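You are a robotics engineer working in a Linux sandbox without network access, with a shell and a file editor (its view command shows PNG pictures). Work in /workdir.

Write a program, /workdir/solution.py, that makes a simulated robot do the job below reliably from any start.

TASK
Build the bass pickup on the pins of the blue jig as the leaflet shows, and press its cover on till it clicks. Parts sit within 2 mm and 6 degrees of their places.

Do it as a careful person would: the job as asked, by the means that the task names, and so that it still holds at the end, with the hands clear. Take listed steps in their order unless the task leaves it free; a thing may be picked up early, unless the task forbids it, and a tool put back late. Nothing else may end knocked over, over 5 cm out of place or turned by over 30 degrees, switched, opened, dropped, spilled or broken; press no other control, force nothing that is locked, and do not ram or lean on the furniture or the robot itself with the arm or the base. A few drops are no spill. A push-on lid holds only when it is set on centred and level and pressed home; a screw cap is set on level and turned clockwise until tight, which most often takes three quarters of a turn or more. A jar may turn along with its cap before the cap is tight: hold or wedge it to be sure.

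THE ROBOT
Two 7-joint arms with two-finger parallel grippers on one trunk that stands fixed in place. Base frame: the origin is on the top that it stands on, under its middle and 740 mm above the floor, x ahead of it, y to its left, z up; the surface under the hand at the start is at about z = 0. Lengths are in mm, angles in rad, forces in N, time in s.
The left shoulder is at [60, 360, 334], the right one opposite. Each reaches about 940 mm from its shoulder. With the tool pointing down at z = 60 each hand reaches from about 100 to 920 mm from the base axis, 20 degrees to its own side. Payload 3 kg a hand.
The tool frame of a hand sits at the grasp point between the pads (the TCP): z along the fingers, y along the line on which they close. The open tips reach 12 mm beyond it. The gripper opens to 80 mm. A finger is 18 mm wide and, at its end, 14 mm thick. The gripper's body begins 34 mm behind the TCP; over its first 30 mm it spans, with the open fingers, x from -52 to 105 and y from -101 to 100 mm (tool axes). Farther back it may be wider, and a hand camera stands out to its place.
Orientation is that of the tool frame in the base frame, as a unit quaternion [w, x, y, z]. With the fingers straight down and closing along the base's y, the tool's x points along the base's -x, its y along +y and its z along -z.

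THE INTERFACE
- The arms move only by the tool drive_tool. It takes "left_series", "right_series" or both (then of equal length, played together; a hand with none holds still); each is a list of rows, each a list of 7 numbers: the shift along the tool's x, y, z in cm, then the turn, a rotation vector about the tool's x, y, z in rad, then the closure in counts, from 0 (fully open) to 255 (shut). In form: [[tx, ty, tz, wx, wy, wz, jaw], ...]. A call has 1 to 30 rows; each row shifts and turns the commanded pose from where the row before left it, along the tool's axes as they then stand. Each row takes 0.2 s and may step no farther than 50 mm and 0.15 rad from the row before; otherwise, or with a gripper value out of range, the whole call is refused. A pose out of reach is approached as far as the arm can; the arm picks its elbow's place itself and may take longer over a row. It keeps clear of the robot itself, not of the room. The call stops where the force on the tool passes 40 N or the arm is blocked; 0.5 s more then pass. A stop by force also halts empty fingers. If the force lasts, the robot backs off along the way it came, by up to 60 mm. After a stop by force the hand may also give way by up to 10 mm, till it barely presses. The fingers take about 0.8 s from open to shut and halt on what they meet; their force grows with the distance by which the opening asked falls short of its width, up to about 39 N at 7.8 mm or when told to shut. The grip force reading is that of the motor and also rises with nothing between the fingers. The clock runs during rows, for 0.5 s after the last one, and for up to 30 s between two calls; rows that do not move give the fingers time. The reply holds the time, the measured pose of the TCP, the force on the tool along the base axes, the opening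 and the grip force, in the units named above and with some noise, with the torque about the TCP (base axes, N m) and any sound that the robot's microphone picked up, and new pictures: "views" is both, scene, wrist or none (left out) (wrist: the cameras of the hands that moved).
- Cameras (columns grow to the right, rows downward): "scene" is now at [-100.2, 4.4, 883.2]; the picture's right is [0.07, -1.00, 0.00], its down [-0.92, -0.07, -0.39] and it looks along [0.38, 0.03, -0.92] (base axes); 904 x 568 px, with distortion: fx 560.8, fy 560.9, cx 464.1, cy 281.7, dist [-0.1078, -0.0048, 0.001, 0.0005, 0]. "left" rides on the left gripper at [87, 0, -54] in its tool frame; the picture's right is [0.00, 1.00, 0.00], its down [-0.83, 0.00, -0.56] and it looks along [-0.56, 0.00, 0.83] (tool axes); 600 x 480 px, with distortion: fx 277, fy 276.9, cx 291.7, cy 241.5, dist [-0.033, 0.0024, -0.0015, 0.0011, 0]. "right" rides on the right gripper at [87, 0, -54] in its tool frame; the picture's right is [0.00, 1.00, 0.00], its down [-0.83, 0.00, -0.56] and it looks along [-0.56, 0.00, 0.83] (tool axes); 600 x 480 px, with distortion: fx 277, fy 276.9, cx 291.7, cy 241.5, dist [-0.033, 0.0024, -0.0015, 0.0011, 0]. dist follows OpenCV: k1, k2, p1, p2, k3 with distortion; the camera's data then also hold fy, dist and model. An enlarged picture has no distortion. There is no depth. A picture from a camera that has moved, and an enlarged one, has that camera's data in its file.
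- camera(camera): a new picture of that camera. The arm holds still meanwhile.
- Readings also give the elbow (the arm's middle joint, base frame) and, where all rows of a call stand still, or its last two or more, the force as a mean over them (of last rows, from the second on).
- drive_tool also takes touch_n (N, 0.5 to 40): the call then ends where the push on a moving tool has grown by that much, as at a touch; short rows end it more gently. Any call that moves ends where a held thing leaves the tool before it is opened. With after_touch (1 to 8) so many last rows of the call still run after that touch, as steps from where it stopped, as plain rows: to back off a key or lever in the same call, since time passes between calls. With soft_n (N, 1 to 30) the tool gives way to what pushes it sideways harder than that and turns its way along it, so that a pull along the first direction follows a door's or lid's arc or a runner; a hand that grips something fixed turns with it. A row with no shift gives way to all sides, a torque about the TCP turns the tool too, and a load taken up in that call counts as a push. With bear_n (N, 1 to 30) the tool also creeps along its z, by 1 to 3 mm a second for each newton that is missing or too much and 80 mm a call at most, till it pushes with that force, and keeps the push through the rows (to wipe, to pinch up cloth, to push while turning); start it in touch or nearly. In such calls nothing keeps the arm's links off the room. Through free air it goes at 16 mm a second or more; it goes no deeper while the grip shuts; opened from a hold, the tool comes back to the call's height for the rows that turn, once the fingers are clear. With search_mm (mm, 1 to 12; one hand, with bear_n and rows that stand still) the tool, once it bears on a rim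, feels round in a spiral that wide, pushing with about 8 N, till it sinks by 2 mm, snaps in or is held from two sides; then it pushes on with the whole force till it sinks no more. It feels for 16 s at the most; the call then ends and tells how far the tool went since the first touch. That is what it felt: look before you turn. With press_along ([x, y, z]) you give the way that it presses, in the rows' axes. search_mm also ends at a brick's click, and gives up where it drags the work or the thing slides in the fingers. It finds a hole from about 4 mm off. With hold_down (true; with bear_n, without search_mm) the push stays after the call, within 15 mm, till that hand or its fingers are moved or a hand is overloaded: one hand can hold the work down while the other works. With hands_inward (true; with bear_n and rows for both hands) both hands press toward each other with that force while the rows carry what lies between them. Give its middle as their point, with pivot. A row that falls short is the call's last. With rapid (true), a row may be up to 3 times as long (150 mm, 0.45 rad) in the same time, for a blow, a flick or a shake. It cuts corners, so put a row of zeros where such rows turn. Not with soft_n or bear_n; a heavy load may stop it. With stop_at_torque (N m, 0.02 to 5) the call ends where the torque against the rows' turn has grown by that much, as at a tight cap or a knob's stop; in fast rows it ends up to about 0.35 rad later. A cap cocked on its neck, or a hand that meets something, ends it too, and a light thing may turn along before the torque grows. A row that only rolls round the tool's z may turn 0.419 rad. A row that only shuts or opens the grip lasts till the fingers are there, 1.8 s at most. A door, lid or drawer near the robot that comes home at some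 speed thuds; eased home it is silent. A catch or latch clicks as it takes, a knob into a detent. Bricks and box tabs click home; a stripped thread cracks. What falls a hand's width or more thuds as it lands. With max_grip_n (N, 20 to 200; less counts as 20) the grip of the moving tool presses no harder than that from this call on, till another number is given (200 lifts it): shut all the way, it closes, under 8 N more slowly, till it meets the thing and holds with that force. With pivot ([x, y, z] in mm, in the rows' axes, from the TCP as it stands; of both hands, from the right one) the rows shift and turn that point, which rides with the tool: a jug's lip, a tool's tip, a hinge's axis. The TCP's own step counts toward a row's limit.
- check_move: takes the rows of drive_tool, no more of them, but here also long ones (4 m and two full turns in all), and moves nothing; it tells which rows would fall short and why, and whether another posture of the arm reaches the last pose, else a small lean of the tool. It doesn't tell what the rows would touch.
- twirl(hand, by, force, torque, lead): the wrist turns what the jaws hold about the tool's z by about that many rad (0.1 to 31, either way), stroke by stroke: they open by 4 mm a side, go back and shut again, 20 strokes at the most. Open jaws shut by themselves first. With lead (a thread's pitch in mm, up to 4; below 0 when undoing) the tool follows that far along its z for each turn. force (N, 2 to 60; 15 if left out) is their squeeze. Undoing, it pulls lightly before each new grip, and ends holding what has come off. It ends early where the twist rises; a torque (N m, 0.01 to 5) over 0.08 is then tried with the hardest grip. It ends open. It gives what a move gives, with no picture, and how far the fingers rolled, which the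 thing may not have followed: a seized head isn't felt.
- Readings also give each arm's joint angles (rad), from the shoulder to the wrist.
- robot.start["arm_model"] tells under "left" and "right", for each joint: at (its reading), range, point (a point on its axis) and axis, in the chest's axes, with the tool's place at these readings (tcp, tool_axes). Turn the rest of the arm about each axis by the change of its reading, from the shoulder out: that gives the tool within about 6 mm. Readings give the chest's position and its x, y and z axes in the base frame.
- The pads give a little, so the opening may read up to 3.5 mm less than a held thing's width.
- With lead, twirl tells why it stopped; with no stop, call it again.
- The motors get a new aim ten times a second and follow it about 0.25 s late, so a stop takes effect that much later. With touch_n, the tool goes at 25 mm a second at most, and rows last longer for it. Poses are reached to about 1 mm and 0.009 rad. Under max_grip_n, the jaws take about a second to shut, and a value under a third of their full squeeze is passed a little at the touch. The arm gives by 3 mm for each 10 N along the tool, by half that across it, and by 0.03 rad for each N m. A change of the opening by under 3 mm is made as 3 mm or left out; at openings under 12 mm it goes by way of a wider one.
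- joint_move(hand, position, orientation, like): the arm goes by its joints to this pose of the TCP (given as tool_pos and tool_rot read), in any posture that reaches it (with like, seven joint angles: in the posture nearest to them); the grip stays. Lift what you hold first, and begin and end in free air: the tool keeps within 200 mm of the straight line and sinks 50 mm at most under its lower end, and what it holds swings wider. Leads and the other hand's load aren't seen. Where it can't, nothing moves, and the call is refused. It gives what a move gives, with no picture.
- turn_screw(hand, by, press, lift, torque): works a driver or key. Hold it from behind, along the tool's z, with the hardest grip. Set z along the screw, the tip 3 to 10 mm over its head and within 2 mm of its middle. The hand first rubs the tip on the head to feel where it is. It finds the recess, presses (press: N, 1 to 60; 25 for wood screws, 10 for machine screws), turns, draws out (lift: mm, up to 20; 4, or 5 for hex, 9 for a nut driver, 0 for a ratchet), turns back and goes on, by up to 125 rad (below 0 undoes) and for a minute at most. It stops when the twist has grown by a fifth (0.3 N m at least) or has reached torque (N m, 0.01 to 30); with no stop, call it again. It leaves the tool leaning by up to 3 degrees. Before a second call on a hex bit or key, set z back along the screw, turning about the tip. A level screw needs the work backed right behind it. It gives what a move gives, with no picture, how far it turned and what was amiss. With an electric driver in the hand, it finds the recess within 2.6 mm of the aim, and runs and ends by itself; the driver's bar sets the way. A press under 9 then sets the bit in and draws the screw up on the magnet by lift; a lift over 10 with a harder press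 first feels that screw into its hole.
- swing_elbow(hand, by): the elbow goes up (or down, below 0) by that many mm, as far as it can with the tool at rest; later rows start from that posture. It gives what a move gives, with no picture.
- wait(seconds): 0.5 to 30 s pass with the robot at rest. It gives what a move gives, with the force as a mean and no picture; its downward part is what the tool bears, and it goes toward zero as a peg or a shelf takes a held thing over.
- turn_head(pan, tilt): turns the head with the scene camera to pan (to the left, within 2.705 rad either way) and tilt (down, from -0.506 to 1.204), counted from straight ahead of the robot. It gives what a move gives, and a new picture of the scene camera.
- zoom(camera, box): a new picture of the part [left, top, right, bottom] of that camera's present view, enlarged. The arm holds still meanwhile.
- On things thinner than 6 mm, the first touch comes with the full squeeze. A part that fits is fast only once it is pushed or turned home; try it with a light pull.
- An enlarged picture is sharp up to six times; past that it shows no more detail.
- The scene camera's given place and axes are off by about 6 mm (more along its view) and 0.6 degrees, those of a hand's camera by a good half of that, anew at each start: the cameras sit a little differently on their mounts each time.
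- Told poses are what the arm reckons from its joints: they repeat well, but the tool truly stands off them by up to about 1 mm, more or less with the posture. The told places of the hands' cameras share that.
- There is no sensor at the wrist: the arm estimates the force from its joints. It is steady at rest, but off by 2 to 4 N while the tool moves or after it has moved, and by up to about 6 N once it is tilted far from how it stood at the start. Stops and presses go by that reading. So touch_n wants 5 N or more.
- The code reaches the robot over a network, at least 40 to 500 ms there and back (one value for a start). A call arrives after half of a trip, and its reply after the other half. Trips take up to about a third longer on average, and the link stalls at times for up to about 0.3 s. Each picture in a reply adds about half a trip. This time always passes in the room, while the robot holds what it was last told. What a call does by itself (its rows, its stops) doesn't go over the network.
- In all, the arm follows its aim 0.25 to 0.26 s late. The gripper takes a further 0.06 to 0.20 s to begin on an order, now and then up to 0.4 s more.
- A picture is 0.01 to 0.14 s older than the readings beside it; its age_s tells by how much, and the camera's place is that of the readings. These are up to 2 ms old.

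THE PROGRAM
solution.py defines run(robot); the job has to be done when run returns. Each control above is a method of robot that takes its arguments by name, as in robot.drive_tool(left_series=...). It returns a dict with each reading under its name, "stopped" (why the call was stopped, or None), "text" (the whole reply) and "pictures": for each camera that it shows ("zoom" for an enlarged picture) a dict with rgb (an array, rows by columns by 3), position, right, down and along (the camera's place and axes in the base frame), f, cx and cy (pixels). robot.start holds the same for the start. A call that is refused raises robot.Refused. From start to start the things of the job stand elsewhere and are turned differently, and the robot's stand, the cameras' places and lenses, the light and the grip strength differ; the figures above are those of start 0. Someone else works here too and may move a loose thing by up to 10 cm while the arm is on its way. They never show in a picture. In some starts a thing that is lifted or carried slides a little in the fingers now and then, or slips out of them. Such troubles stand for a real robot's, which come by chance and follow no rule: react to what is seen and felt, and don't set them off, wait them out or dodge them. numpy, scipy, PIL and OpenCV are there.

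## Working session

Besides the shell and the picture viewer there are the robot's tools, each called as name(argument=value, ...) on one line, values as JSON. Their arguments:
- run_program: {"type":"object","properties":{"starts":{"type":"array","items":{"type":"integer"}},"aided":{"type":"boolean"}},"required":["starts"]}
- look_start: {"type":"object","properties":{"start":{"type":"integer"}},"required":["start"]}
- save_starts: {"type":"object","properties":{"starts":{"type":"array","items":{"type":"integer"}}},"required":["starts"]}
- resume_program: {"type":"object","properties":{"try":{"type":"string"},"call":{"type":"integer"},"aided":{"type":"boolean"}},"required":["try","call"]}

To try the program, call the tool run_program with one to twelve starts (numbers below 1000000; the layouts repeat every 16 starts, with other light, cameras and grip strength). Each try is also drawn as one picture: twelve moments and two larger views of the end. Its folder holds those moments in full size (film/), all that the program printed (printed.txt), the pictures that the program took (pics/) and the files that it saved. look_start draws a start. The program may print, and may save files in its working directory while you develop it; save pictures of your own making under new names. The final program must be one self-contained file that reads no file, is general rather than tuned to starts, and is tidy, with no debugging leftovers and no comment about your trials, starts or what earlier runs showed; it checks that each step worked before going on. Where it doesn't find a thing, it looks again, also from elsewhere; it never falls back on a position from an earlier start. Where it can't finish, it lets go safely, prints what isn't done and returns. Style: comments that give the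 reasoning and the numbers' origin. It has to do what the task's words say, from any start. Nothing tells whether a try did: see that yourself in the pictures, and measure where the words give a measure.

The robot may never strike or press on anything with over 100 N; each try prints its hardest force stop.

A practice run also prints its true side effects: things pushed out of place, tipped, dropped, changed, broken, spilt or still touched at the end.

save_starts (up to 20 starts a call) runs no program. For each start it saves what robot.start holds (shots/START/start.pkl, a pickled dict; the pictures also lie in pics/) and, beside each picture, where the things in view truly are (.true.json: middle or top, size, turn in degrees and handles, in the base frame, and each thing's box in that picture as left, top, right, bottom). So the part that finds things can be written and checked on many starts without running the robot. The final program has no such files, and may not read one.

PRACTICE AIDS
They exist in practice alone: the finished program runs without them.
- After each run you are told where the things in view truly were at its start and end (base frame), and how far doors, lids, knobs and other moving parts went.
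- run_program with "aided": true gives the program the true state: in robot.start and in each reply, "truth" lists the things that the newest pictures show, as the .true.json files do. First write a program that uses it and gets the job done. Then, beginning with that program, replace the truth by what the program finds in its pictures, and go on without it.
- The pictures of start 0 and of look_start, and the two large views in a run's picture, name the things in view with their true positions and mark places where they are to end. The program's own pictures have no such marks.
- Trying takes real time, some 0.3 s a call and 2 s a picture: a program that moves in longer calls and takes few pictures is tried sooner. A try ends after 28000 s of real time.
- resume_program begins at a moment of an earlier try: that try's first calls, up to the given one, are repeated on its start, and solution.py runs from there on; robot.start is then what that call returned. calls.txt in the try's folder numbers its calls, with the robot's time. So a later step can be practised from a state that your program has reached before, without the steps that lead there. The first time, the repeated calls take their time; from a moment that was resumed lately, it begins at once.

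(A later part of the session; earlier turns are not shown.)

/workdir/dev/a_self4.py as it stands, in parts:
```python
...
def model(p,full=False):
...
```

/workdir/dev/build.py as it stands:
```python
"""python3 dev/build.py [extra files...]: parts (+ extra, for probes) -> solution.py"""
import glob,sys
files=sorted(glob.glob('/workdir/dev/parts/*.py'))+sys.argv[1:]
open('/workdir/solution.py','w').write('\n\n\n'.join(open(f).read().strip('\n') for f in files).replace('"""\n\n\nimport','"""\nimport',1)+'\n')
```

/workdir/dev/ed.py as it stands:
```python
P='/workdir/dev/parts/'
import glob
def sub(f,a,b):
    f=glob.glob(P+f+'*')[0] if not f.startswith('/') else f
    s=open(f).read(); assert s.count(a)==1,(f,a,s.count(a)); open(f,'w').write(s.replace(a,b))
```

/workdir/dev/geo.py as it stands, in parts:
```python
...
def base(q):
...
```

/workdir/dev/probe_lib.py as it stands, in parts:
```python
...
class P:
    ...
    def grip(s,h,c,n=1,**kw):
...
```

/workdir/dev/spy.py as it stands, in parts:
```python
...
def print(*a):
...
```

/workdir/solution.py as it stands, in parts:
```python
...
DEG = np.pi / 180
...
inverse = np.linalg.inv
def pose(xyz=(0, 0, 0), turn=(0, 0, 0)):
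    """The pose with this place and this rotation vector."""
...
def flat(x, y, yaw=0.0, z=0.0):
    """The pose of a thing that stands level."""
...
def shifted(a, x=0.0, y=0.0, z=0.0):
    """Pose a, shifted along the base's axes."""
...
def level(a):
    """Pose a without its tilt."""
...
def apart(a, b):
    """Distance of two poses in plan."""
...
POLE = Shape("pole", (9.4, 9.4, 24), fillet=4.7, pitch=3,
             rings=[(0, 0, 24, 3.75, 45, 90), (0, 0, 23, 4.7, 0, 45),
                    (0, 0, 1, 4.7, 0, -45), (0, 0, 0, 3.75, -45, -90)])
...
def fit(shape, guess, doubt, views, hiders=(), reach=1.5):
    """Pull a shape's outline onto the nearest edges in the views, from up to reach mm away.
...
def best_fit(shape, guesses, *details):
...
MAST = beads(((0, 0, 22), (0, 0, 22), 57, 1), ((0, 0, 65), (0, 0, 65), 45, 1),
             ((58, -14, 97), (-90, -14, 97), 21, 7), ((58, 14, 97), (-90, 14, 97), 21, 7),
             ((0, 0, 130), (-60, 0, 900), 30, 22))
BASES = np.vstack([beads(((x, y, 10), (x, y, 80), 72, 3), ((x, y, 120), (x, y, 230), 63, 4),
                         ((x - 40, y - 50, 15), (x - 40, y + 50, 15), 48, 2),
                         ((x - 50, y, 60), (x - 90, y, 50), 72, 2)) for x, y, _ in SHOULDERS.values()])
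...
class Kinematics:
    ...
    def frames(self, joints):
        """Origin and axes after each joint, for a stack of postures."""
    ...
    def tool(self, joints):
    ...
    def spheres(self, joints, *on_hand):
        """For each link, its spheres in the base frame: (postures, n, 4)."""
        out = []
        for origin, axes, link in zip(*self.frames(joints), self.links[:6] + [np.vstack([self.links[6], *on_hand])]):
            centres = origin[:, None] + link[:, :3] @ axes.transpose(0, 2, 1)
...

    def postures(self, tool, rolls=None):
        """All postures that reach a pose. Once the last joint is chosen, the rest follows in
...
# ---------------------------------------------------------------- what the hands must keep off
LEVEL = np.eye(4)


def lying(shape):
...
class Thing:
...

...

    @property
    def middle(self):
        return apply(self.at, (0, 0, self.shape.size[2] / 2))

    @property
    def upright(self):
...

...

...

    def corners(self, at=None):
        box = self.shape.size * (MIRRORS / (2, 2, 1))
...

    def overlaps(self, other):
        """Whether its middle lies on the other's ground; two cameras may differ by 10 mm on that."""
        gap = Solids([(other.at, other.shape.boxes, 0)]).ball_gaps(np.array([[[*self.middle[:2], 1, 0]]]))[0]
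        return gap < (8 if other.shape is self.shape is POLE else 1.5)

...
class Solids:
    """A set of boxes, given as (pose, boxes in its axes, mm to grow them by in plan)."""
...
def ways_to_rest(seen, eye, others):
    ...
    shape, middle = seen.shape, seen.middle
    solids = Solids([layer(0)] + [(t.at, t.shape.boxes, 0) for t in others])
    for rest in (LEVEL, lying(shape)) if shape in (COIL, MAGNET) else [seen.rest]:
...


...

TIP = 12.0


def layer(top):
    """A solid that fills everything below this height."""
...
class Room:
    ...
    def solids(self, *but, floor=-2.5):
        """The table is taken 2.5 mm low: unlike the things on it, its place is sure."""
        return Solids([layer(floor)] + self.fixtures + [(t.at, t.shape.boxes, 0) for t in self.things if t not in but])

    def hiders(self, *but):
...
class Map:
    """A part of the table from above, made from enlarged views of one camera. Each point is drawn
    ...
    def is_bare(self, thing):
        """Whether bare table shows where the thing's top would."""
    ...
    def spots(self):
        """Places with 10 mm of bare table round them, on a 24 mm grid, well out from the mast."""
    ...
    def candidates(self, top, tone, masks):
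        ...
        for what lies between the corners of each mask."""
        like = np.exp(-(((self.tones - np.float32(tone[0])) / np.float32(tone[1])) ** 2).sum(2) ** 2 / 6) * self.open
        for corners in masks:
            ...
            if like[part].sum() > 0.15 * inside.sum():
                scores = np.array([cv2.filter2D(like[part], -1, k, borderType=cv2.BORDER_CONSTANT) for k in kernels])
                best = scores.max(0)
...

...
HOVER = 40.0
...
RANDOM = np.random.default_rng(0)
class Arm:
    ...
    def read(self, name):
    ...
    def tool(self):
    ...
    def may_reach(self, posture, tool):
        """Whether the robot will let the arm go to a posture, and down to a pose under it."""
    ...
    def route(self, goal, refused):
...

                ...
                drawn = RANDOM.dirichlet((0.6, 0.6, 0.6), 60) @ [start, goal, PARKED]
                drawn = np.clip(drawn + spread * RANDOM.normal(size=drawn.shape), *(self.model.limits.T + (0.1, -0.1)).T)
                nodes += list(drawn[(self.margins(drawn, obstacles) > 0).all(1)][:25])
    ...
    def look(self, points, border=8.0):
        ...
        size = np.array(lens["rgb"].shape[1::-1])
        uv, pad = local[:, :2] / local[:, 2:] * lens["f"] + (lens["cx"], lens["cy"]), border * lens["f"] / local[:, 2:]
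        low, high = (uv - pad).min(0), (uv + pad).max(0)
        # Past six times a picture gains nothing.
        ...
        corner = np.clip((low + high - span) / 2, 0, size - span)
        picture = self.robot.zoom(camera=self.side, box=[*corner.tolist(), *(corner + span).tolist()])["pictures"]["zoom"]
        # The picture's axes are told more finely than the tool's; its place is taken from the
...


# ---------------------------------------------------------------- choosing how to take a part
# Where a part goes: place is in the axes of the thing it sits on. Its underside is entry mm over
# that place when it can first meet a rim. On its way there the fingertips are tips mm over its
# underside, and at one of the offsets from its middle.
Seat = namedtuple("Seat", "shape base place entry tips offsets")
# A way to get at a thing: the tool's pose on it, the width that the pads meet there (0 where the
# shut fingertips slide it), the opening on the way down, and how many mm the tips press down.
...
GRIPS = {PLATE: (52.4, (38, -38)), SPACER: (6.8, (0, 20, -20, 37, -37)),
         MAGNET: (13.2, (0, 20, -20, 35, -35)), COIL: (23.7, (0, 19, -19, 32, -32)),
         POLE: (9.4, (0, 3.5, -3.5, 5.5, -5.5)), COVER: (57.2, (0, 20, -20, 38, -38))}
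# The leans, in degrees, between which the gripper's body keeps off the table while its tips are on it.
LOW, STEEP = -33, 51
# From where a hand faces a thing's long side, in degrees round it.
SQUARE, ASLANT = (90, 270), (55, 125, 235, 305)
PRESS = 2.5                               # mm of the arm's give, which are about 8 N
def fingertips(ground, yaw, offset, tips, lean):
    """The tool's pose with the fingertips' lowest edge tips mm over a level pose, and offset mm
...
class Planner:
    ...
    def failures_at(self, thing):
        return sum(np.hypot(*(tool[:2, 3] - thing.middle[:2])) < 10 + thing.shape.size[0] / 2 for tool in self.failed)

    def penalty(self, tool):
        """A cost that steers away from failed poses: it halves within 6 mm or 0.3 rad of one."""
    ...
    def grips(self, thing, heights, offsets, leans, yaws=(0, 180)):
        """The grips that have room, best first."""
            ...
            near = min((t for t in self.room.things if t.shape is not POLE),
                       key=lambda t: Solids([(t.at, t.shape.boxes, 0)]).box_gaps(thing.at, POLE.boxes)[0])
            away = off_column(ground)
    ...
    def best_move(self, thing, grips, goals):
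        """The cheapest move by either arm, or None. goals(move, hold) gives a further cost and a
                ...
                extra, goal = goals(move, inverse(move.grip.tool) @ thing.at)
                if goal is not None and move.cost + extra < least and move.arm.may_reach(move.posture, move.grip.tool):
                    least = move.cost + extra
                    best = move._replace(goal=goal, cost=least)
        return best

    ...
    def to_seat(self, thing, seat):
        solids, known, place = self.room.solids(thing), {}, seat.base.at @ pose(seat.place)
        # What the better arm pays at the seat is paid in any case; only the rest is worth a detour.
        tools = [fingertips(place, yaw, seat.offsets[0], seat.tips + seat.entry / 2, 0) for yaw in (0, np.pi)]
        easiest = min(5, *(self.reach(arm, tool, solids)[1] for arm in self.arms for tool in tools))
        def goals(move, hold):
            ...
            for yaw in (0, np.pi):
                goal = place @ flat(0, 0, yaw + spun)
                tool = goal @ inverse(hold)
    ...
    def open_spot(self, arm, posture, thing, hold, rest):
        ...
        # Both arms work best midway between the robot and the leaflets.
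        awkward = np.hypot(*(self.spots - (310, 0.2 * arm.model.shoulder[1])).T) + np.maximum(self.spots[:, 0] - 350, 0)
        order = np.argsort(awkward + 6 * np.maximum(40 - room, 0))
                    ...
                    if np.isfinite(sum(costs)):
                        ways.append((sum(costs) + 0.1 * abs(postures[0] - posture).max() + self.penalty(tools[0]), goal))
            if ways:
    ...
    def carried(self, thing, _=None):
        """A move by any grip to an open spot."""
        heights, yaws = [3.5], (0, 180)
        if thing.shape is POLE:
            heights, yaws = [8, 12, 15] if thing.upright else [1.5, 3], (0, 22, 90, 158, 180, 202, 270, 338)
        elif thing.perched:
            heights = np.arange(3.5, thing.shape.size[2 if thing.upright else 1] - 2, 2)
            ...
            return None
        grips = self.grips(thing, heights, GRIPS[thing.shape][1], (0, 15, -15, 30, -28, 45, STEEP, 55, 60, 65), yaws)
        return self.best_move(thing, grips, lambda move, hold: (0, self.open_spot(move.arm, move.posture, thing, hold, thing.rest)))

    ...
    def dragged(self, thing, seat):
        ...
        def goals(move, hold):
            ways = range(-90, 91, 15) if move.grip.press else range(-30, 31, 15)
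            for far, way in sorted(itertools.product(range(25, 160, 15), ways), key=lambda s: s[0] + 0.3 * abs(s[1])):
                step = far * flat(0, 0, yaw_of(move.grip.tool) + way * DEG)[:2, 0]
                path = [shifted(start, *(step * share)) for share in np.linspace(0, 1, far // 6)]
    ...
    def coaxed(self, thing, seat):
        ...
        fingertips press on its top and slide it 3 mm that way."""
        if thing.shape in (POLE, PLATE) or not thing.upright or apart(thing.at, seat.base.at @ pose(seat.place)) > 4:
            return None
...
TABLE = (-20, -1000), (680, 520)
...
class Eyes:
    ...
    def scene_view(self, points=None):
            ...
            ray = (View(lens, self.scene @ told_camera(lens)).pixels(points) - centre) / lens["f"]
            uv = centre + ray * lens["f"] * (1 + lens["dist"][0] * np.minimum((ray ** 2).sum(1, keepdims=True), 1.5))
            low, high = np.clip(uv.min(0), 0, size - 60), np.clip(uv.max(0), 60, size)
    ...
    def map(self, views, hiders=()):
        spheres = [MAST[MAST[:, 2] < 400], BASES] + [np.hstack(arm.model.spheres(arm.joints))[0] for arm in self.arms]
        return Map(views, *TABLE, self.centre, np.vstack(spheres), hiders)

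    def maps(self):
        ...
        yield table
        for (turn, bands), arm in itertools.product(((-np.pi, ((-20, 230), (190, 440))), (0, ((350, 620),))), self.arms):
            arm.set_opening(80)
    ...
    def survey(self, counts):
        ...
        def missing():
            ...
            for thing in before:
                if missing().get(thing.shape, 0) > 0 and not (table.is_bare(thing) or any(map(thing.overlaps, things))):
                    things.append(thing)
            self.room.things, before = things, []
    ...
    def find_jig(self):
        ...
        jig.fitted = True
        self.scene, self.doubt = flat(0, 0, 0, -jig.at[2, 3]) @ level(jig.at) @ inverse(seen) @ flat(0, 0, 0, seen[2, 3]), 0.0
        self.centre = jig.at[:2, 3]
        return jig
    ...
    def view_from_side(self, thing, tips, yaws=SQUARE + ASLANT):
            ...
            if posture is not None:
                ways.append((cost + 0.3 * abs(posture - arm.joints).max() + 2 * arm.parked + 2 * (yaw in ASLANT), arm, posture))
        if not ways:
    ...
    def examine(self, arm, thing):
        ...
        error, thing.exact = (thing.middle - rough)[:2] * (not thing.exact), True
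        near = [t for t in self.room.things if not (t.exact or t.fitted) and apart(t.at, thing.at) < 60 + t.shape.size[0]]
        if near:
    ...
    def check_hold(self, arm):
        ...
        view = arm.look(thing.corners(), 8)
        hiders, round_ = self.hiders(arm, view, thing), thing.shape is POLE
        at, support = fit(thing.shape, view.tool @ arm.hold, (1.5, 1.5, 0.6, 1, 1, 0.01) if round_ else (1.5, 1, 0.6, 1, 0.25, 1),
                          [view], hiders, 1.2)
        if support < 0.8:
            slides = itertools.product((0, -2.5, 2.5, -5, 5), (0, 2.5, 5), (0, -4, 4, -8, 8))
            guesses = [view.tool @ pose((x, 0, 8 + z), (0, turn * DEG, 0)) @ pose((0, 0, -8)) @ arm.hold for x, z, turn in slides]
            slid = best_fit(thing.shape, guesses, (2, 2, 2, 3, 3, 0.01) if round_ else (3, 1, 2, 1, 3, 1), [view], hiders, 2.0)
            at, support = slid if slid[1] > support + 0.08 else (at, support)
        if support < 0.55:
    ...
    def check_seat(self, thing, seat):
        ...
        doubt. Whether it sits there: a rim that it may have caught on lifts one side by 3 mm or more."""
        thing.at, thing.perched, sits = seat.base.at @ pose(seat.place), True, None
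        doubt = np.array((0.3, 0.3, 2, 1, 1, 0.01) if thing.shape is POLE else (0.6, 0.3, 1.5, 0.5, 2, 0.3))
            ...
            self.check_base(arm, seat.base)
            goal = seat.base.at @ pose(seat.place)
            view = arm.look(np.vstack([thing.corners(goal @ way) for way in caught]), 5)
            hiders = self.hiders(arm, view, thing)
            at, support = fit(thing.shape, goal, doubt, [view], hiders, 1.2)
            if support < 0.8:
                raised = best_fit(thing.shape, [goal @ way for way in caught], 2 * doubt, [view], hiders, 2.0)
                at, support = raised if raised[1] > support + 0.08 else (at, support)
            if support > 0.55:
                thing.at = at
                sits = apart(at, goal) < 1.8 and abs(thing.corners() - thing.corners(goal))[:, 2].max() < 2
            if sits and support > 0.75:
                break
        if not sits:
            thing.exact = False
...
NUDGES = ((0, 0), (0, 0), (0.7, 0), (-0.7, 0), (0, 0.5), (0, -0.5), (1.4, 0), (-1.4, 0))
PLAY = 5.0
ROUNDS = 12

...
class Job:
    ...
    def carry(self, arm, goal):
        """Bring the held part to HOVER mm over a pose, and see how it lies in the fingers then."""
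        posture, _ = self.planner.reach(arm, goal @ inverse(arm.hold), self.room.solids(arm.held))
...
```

```bash
cd /workdir; python3 - <<'E'
exec(open('/workdir/dev/ed.py').read())
sub('40','''        out = []
        for origin, axes, link in zip(*self.frames(joints), self.links[:6] + [np.vstack([self.links[6], *on_hand])]):''','''        out, links = [], self.links[:6] + [np.vstack([self.links[6], *on_hand])]
        for origin, axes, link in zip(*self.frames(joints), links):''')
sub('50','''        return Solids([layer(floor)] + self.fixtures + [(t.at, t.shape.boxes, 0) for t in self.things if t not in but])''',
'''        return Solids([layer(floor)] + self.fixtures + [t.body for t in self.things if t not in but])''')
sub('50','''    def corners(self, at=None):''','''    @property
    def body(self):
        return self.at, self.shape.boxes, 0

    def corners(self, at=None):''')
sub('50','Solids([(other.at, other.shape.boxes, 0)])','Solids([other.body])')
sub('50','[(t.at, t.shape.boxes, 0) for t in others]','[t.body for t in others]')
sub('70','Solids([(t.at, t.shape.boxes, 0)])','Solids([t.body])')
sub('55','''        like = np.exp(-(((self.tones - np.float32(tone[0])) / np.float32(tone[1])) ** 2).sum(2) ** 2 / 6) * self.open''',
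'''        mean, spread = np.float32(tone)
        like = np.exp(-(((self.tones - mean) / spread) ** 2).sum(2) ** 2 / 6) * self.open''')
sub('55','''                scores = np.array([cv2.filter2D(like[part], -1, k, borderType=cv2.BORDER_CONSTANT) for k in kernels])''',
'''                scores = np.array([cv2.filter2D(like[part], -1, kernel, borderType=cv2.BORDER_CONSTANT)
                                   for kernel in kernels])''')
sub('60','''                drawn = np.clip(drawn + spread * RANDOM.normal(size=drawn.shape), *(self.model.limits.T + (0.1, -0.1)).T)''',
'''                drawn += spread * RANDOM.normal(size=drawn.shape)
                drawn = np.clip(drawn, self.model.limits[0] + 0.1, self.model.limits[1] - 0.1)''')
sub('60','''        uv, pad = local[:, :2] / local[:, 2:] * lens["f"] + (lens["cx"], lens["cy"]), border * lens["f"] / local[:, 2:]
        low, high = (uv - pad).min(0), (uv + pad).max(0)''','''        scale = lens["f"] / local[:, 2:]
        uv = local[:, :2] * scale + (lens["cx"], lens["cy"])
        low, high = (uv - border * scale).min(0), (uv + border * scale).max(0)''')
sub('60','''        picture = self.robot.zoom(camera=self.side, box=[*corner.tolist(), *(corner + span).tolist()])["pictures"]["zoom"]''',
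'''        picture = self.robot.zoom(camera=self.side, box=np.r_[corner, corner + span].tolist())["pictures"]["zoom"]''')
sub('70','''        return sum(np.hypot(*(tool[:2, 3] - thing.middle[:2])) < 10 + thing.shape.size[0] / 2 for tool in self.failed)''',
'''        return sum(apart(tool, pose(thing.middle)) < 10 + thing.shape.size[0] / 2 for tool in self.failed)''')
sub('70','''                if goal is not None and move.cost + extra < least and move.arm.may_reach(move.posture, move.grip.tool):
                    least = move.cost + extra
                    best = move._replace(goal=goal, cost=least)''','''                cost = np.inf if goal is None else move.cost + extra
                if cost < least and move.arm.may_reach(move.posture, move.grip.tool):
                    best, least = move._replace(goal=goal, cost=cost), cost''')
sub('70','''        awkward = np.hypot(*(self.spots - (310, 0.2 * arm.model.shoulder[1])).T) + np.maximum(self.spots[:, 0] - 350, 0)''',
'''        x, y = self.spots.T
        awkward = np.hypot(x - 310, y - 0.2 * arm.model.shoulder[1]) + np.maximum(x - 350, 0)''')
sub('70','''                        ways.append((sum(costs) + 0.1 * abs(postures[0] - posture).max() + self.penalty(tools[0]), goal))''',
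'''                        cost = sum(costs) + 0.1 * abs(postures[0] - posture).max() + self.penalty(tools[0])
                        ways.append((cost, goal))''')
sub('70','''        """A move by any grip to an open spot."""
''','''        """A move by any grip to an open spot."""
        def goals(move, hold):
            return 0, self.open_spot(move.arm, move.posture, thing, hold, thing.rest)

''')
sub('70','''        grips = self.grips(thing, heights, GRIPS[thing.shape][1], (0, 15, -15, 30, -28, 45, STEEP, 55, 60, 65), yaws)
        return self.best_move(thing, grips, lambda move, hold: (0, self.open_spot(move.arm, move.posture, thing, hold, thing.rest)))''',
'''        return self.best_move(thing, self.grips(thing, heights, GRIPS[thing.shape][1], LEANS, yaws), goals)''')
sub('70','''LOW, STEEP = -33, 51
''','''LOW, STEEP = -33, 51
LEANS = (0, 15, -15, 30, -28, 45, STEEP, 55, 60, 65)      # the last three serve high on a pole
''')
sub('70','''            ways = range(-90, 91, 15) if move.grip.press else range(-30, 31, 15)
            for far, way in sorted(itertools.product(range(25, 160, 15), ways), key=lambda s: s[0] + 0.3 * abs(s[1])):''',
'''            ways = range(-90, 91, 15) if move.grip.press else range(-30, 31, 15)
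            slides = itertools.product(range(25, 160, 15), ways)
            for far, way in sorted(slides, key=lambda slide: slide[0] + 0.3 * abs(slide[1])):''')
sub('70','''not thing.upright or apart(thing.at, seat.base.at @ pose(seat.place)) > 4:''','''not thing.upright or apart(thing.at, seat.at) > 4:''')
sub('70','''# Where a part goes: place is in the axes of the thing it sits on. Its underside is entry mm over
# that place when it can first meet a rim. On its way there the fingertips are tips mm over its
# underside, and at one of the offsets from its middle.
Seat = namedtuple("Seat", "shape base place entry tips offsets")
''','''class Seat(namedtuple("Seat", "shape base place entry tips offsets")):
    """Where a part goes: place is in the axes of the thing it sits on. Its underside is entry mm
    over that place when it can first meet a rim. On its way there the fingertips are tips mm over
    its underside, and at one of the offsets from its middle."""

    @property
    def at(self):
        return self.base.at @ pose(self.place)


''')
sub('70','''        solids, known, place = self.room.solids(thing), {}, seat.base.at @ pose(seat.place)''','''        """A move by an upright grip straight to the seat."""
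        solids, known = self.room.solids(thing), {}''')
sub('70','fingertips(place, yaw, seat.offsets[0]','fingertips(seat.at, yaw, seat.offsets[0]')
sub('70','goal = place @ flat(0, 0, yaw + spun)','goal = seat.at @ flat(0, 0, yaw + spun)')
sub('75','thing.at, thing.perched, sits = seat.base.at @ pose(seat.place), True, None','thing.at, thing.perched, sits = seat.at, True, None')
sub('75','            goal = seat.base.at @ pose(seat.place)\n','            goal = seat.at\n')
sub('75','''            uv = centre + ray * lens["f"] * (1 + lens["dist"][0] * np.minimum((ray ** 2).sum(1, keepdims=True), 1.5))''',
'''            bend = lens["dist"][0] * np.minimum((ray ** 2).sum(1, keepdims=True), 1.5)
            uv = centre + ray * lens["f"] * (1 + bend)''')
sub('75','''        spheres = [MAST[MAST[:, 2] < 400], BASES] + [np.hstack(arm.model.spheres(arm.joints))[0] for arm in self.arms]
        return Map(views, *TABLE, self.centre, np.vstack(spheres), hiders)''','''        arms = [np.hstack(arm.model.spheres(arm.joints))[0] for arm in self.arms]
        return Map(views, *TABLE, self.centre, np.vstack([MAST[MAST[:, 2] < 400], BASES, *arms]), hiders)''')
sub('75','''        for (turn, bands), arm in itertools.product(((-np.pi, ((-20, 230), (190, 440))), (0, ((350, 620),))), self.arms):''',
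'''        back, ahead = (-np.pi, [(-20, 230), (190, 440)]), (0, [(350, 620)])
        for (turn, bands), arm in itertools.product((back, ahead), self.arms):''')
sub('75','''                if missing().get(thing.shape, 0) > 0 and not (table.is_bare(thing) or any(map(thing.overlaps, things))):
                    things.append(thing)''','''                gone = table.is_bare(thing) or any(map(thing.overlaps, things))
                if missing().get(thing.shape, 0) > 0 and not gone:
                    things.append(thing)''')
sub('75','''        self.scene, self.doubt = flat(0, 0, 0, -jig.at[2, 3]) @ level(jig.at) @ inverse(seen) @ flat(0, 0, 0, seen[2, 3]), 0.0
        self.centre = jig.at[:2, 3]''','''        self.scene = shifted(level(jig.at), z=seen[2, 3] - jig.at[2, 3]) @ inverse(seen)
        self.centre, self.doubt = jig.at[:2, 3], 0.0''')
sub('75','''                ways.append((cost + 0.3 * abs(posture - arm.joints).max() + 2 * arm.parked + 2 * (yaw in ASLANT), arm, posture))''',
'''                cost += 0.3 * abs(posture - arm.joints).max() + 2 * arm.parked + 2 * (yaw in ASLANT)
                ways.append((cost, arm, posture))''')
sub('75','''        near = [t for t in self.room.things if not (t.exact or t.fitted) and apart(t.at, thing.at) < 60 + t.shape.size[0]]''',
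'''        near = [t for t in self.room.loose(*COUNTS) if not t.exact and apart(t.at, thing.at) < 60 + t.shape.size[0]]''')
sub('75','''        hiders, round_ = self.hiders(arm, view, thing), thing.shape is POLE
        at, support = fit(thing.shape, view.tool @ arm.hold, (1.5, 1.5, 0.6, 1, 1, 0.01) if round_ else (1.5, 1, 0.6, 1, 0.25, 1),
                          [view], hiders, 1.2)
        if support < 0.8:
            slides = itertools.product((0, -2.5, 2.5, -5, 5), (0, 2.5, 5), (0, -4, 4, -8, 8))
            guesses = [view.tool @ pose((x, 0, 8 + z), (0, turn * DEG, 0)) @ pose((0, 0, -8)) @ arm.hold for x, z, turn in slides]
            slid = best_fit(thing.shape, guesses, (2, 2, 2, 3, 3, 0.01) if round_ else (3, 1, 2, 1, 3, 1), [view], hiders, 2.0)
''','''        hiders = self.hiders(arm, view, thing)
        # How far off it may be if it is as it was taken, and if it has slid.
        firm, loose = (((1.5, 1.5, 0.6, 1, 1, 0.01), (2, 2, 2, 3, 3, 0.01)) if thing.shape is POLE
                       else ((1.5, 1, 0.6, 1, 0.25, 1), (3, 1, 2, 1, 3, 1)))
        at, support = fit(thing.shape, view.tool @ arm.hold, firm, [view], hiders, 1.2)
        if support < 0.8:
            slides = itertools.product((0, -2.5, 2.5, -5, 5), (0, 2.5, 5), (0, -4, 4, -8, 8))
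            guesses = [view.tool @ pose((x, 0, 8 + z), (0, turn * DEG, 0)) @ pose((0, 0, -8)) @ arm.hold
                       for x, z, turn in slides]
            slid = best_fit(thing.shape, guesses, loose, [view], hiders, 2.0)
''')
sub('50','''

TIP = 12.0
''','')
sub('50','LEVEL = np.eye(4)\n','LEVEL = np.eye(4)\nTIP = 12.0                                # how far the fingertips reach beyond the TCP\n')
sub('80','''        """Bring the held part to HOVER mm over a pose, and see how it lies in the fingers then."""''','''        """Bring the held part to HOVER mm over a pose."""''')
sub('80','''PLAY = 5.0
ROUNDS = 12''','''PLAY = 5.0                                # mm that the fingers open to let go in a seat
ROUNDS = 12                               # of moves and setbacks for one step''')
E
python3 dev/build.py; grep -cE '^.{117,}$' solution.py; python3 - <<'E'
import ast,re
s=open('/workdir/solution.py').read(); t=ast.parse(s)
names=set()
for n in ast.walk(t):
    if isinstance(n,(ast.FunctionDef,ast.ClassDef)): names.add(n.name)
    if isinstance(n,ast.Name) and isinstance(n.ctx,ast.Store): names.add(n.id)
    if isinstance(n,ast.Attribute) and isinstance(n.ctx,ast.Store): names.add(n.attr)
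print([x for x in names if len(re.findall(r'\b'+x+r'\b',s))<2])
E
sed -n '/^def finger_boxes/,/^def layer/p' solution.py | tail -6; OMP_NUM_THREADS=1 python3 dev/s7.py 16 26 | cut -c1-80; cat dev/drop.py | head -2
```

```text
0
[]
    boxes = np.array([[(-9, a, -5), (9, b + 14.5, TIP)], [(-9.5, a + 4, -14), (9.5, b + 19, -5)],
                      [(-10, a + 4, -24), (10, b + 23, -14)], [(-11, a, -36), (11, b + 28, -24)]])
    return np.vstack([boxes, np.sort(boxes * (1, -1, 1), axis=1)])


def layer(top):
0 15s {'n': 37, 'nodes': 41, 't': 1.1634485721588135, 'worst': 0.213326215744018
10 21s {'n': 81, 'nodes': 98, 't': 4.015938997268677, 'worst': 1.174668550491333
# ---- DEV ONLY: drops and misplacements on purpose
MODE=dict(p=0.25,most=3,miss=0,poles=0.12)
```

```bash
cd /workdir; cp solution.py dev/final_v1.py; python3 dev/build.py dev/spy.py dev/drop.py
```

```text
(no output)
```

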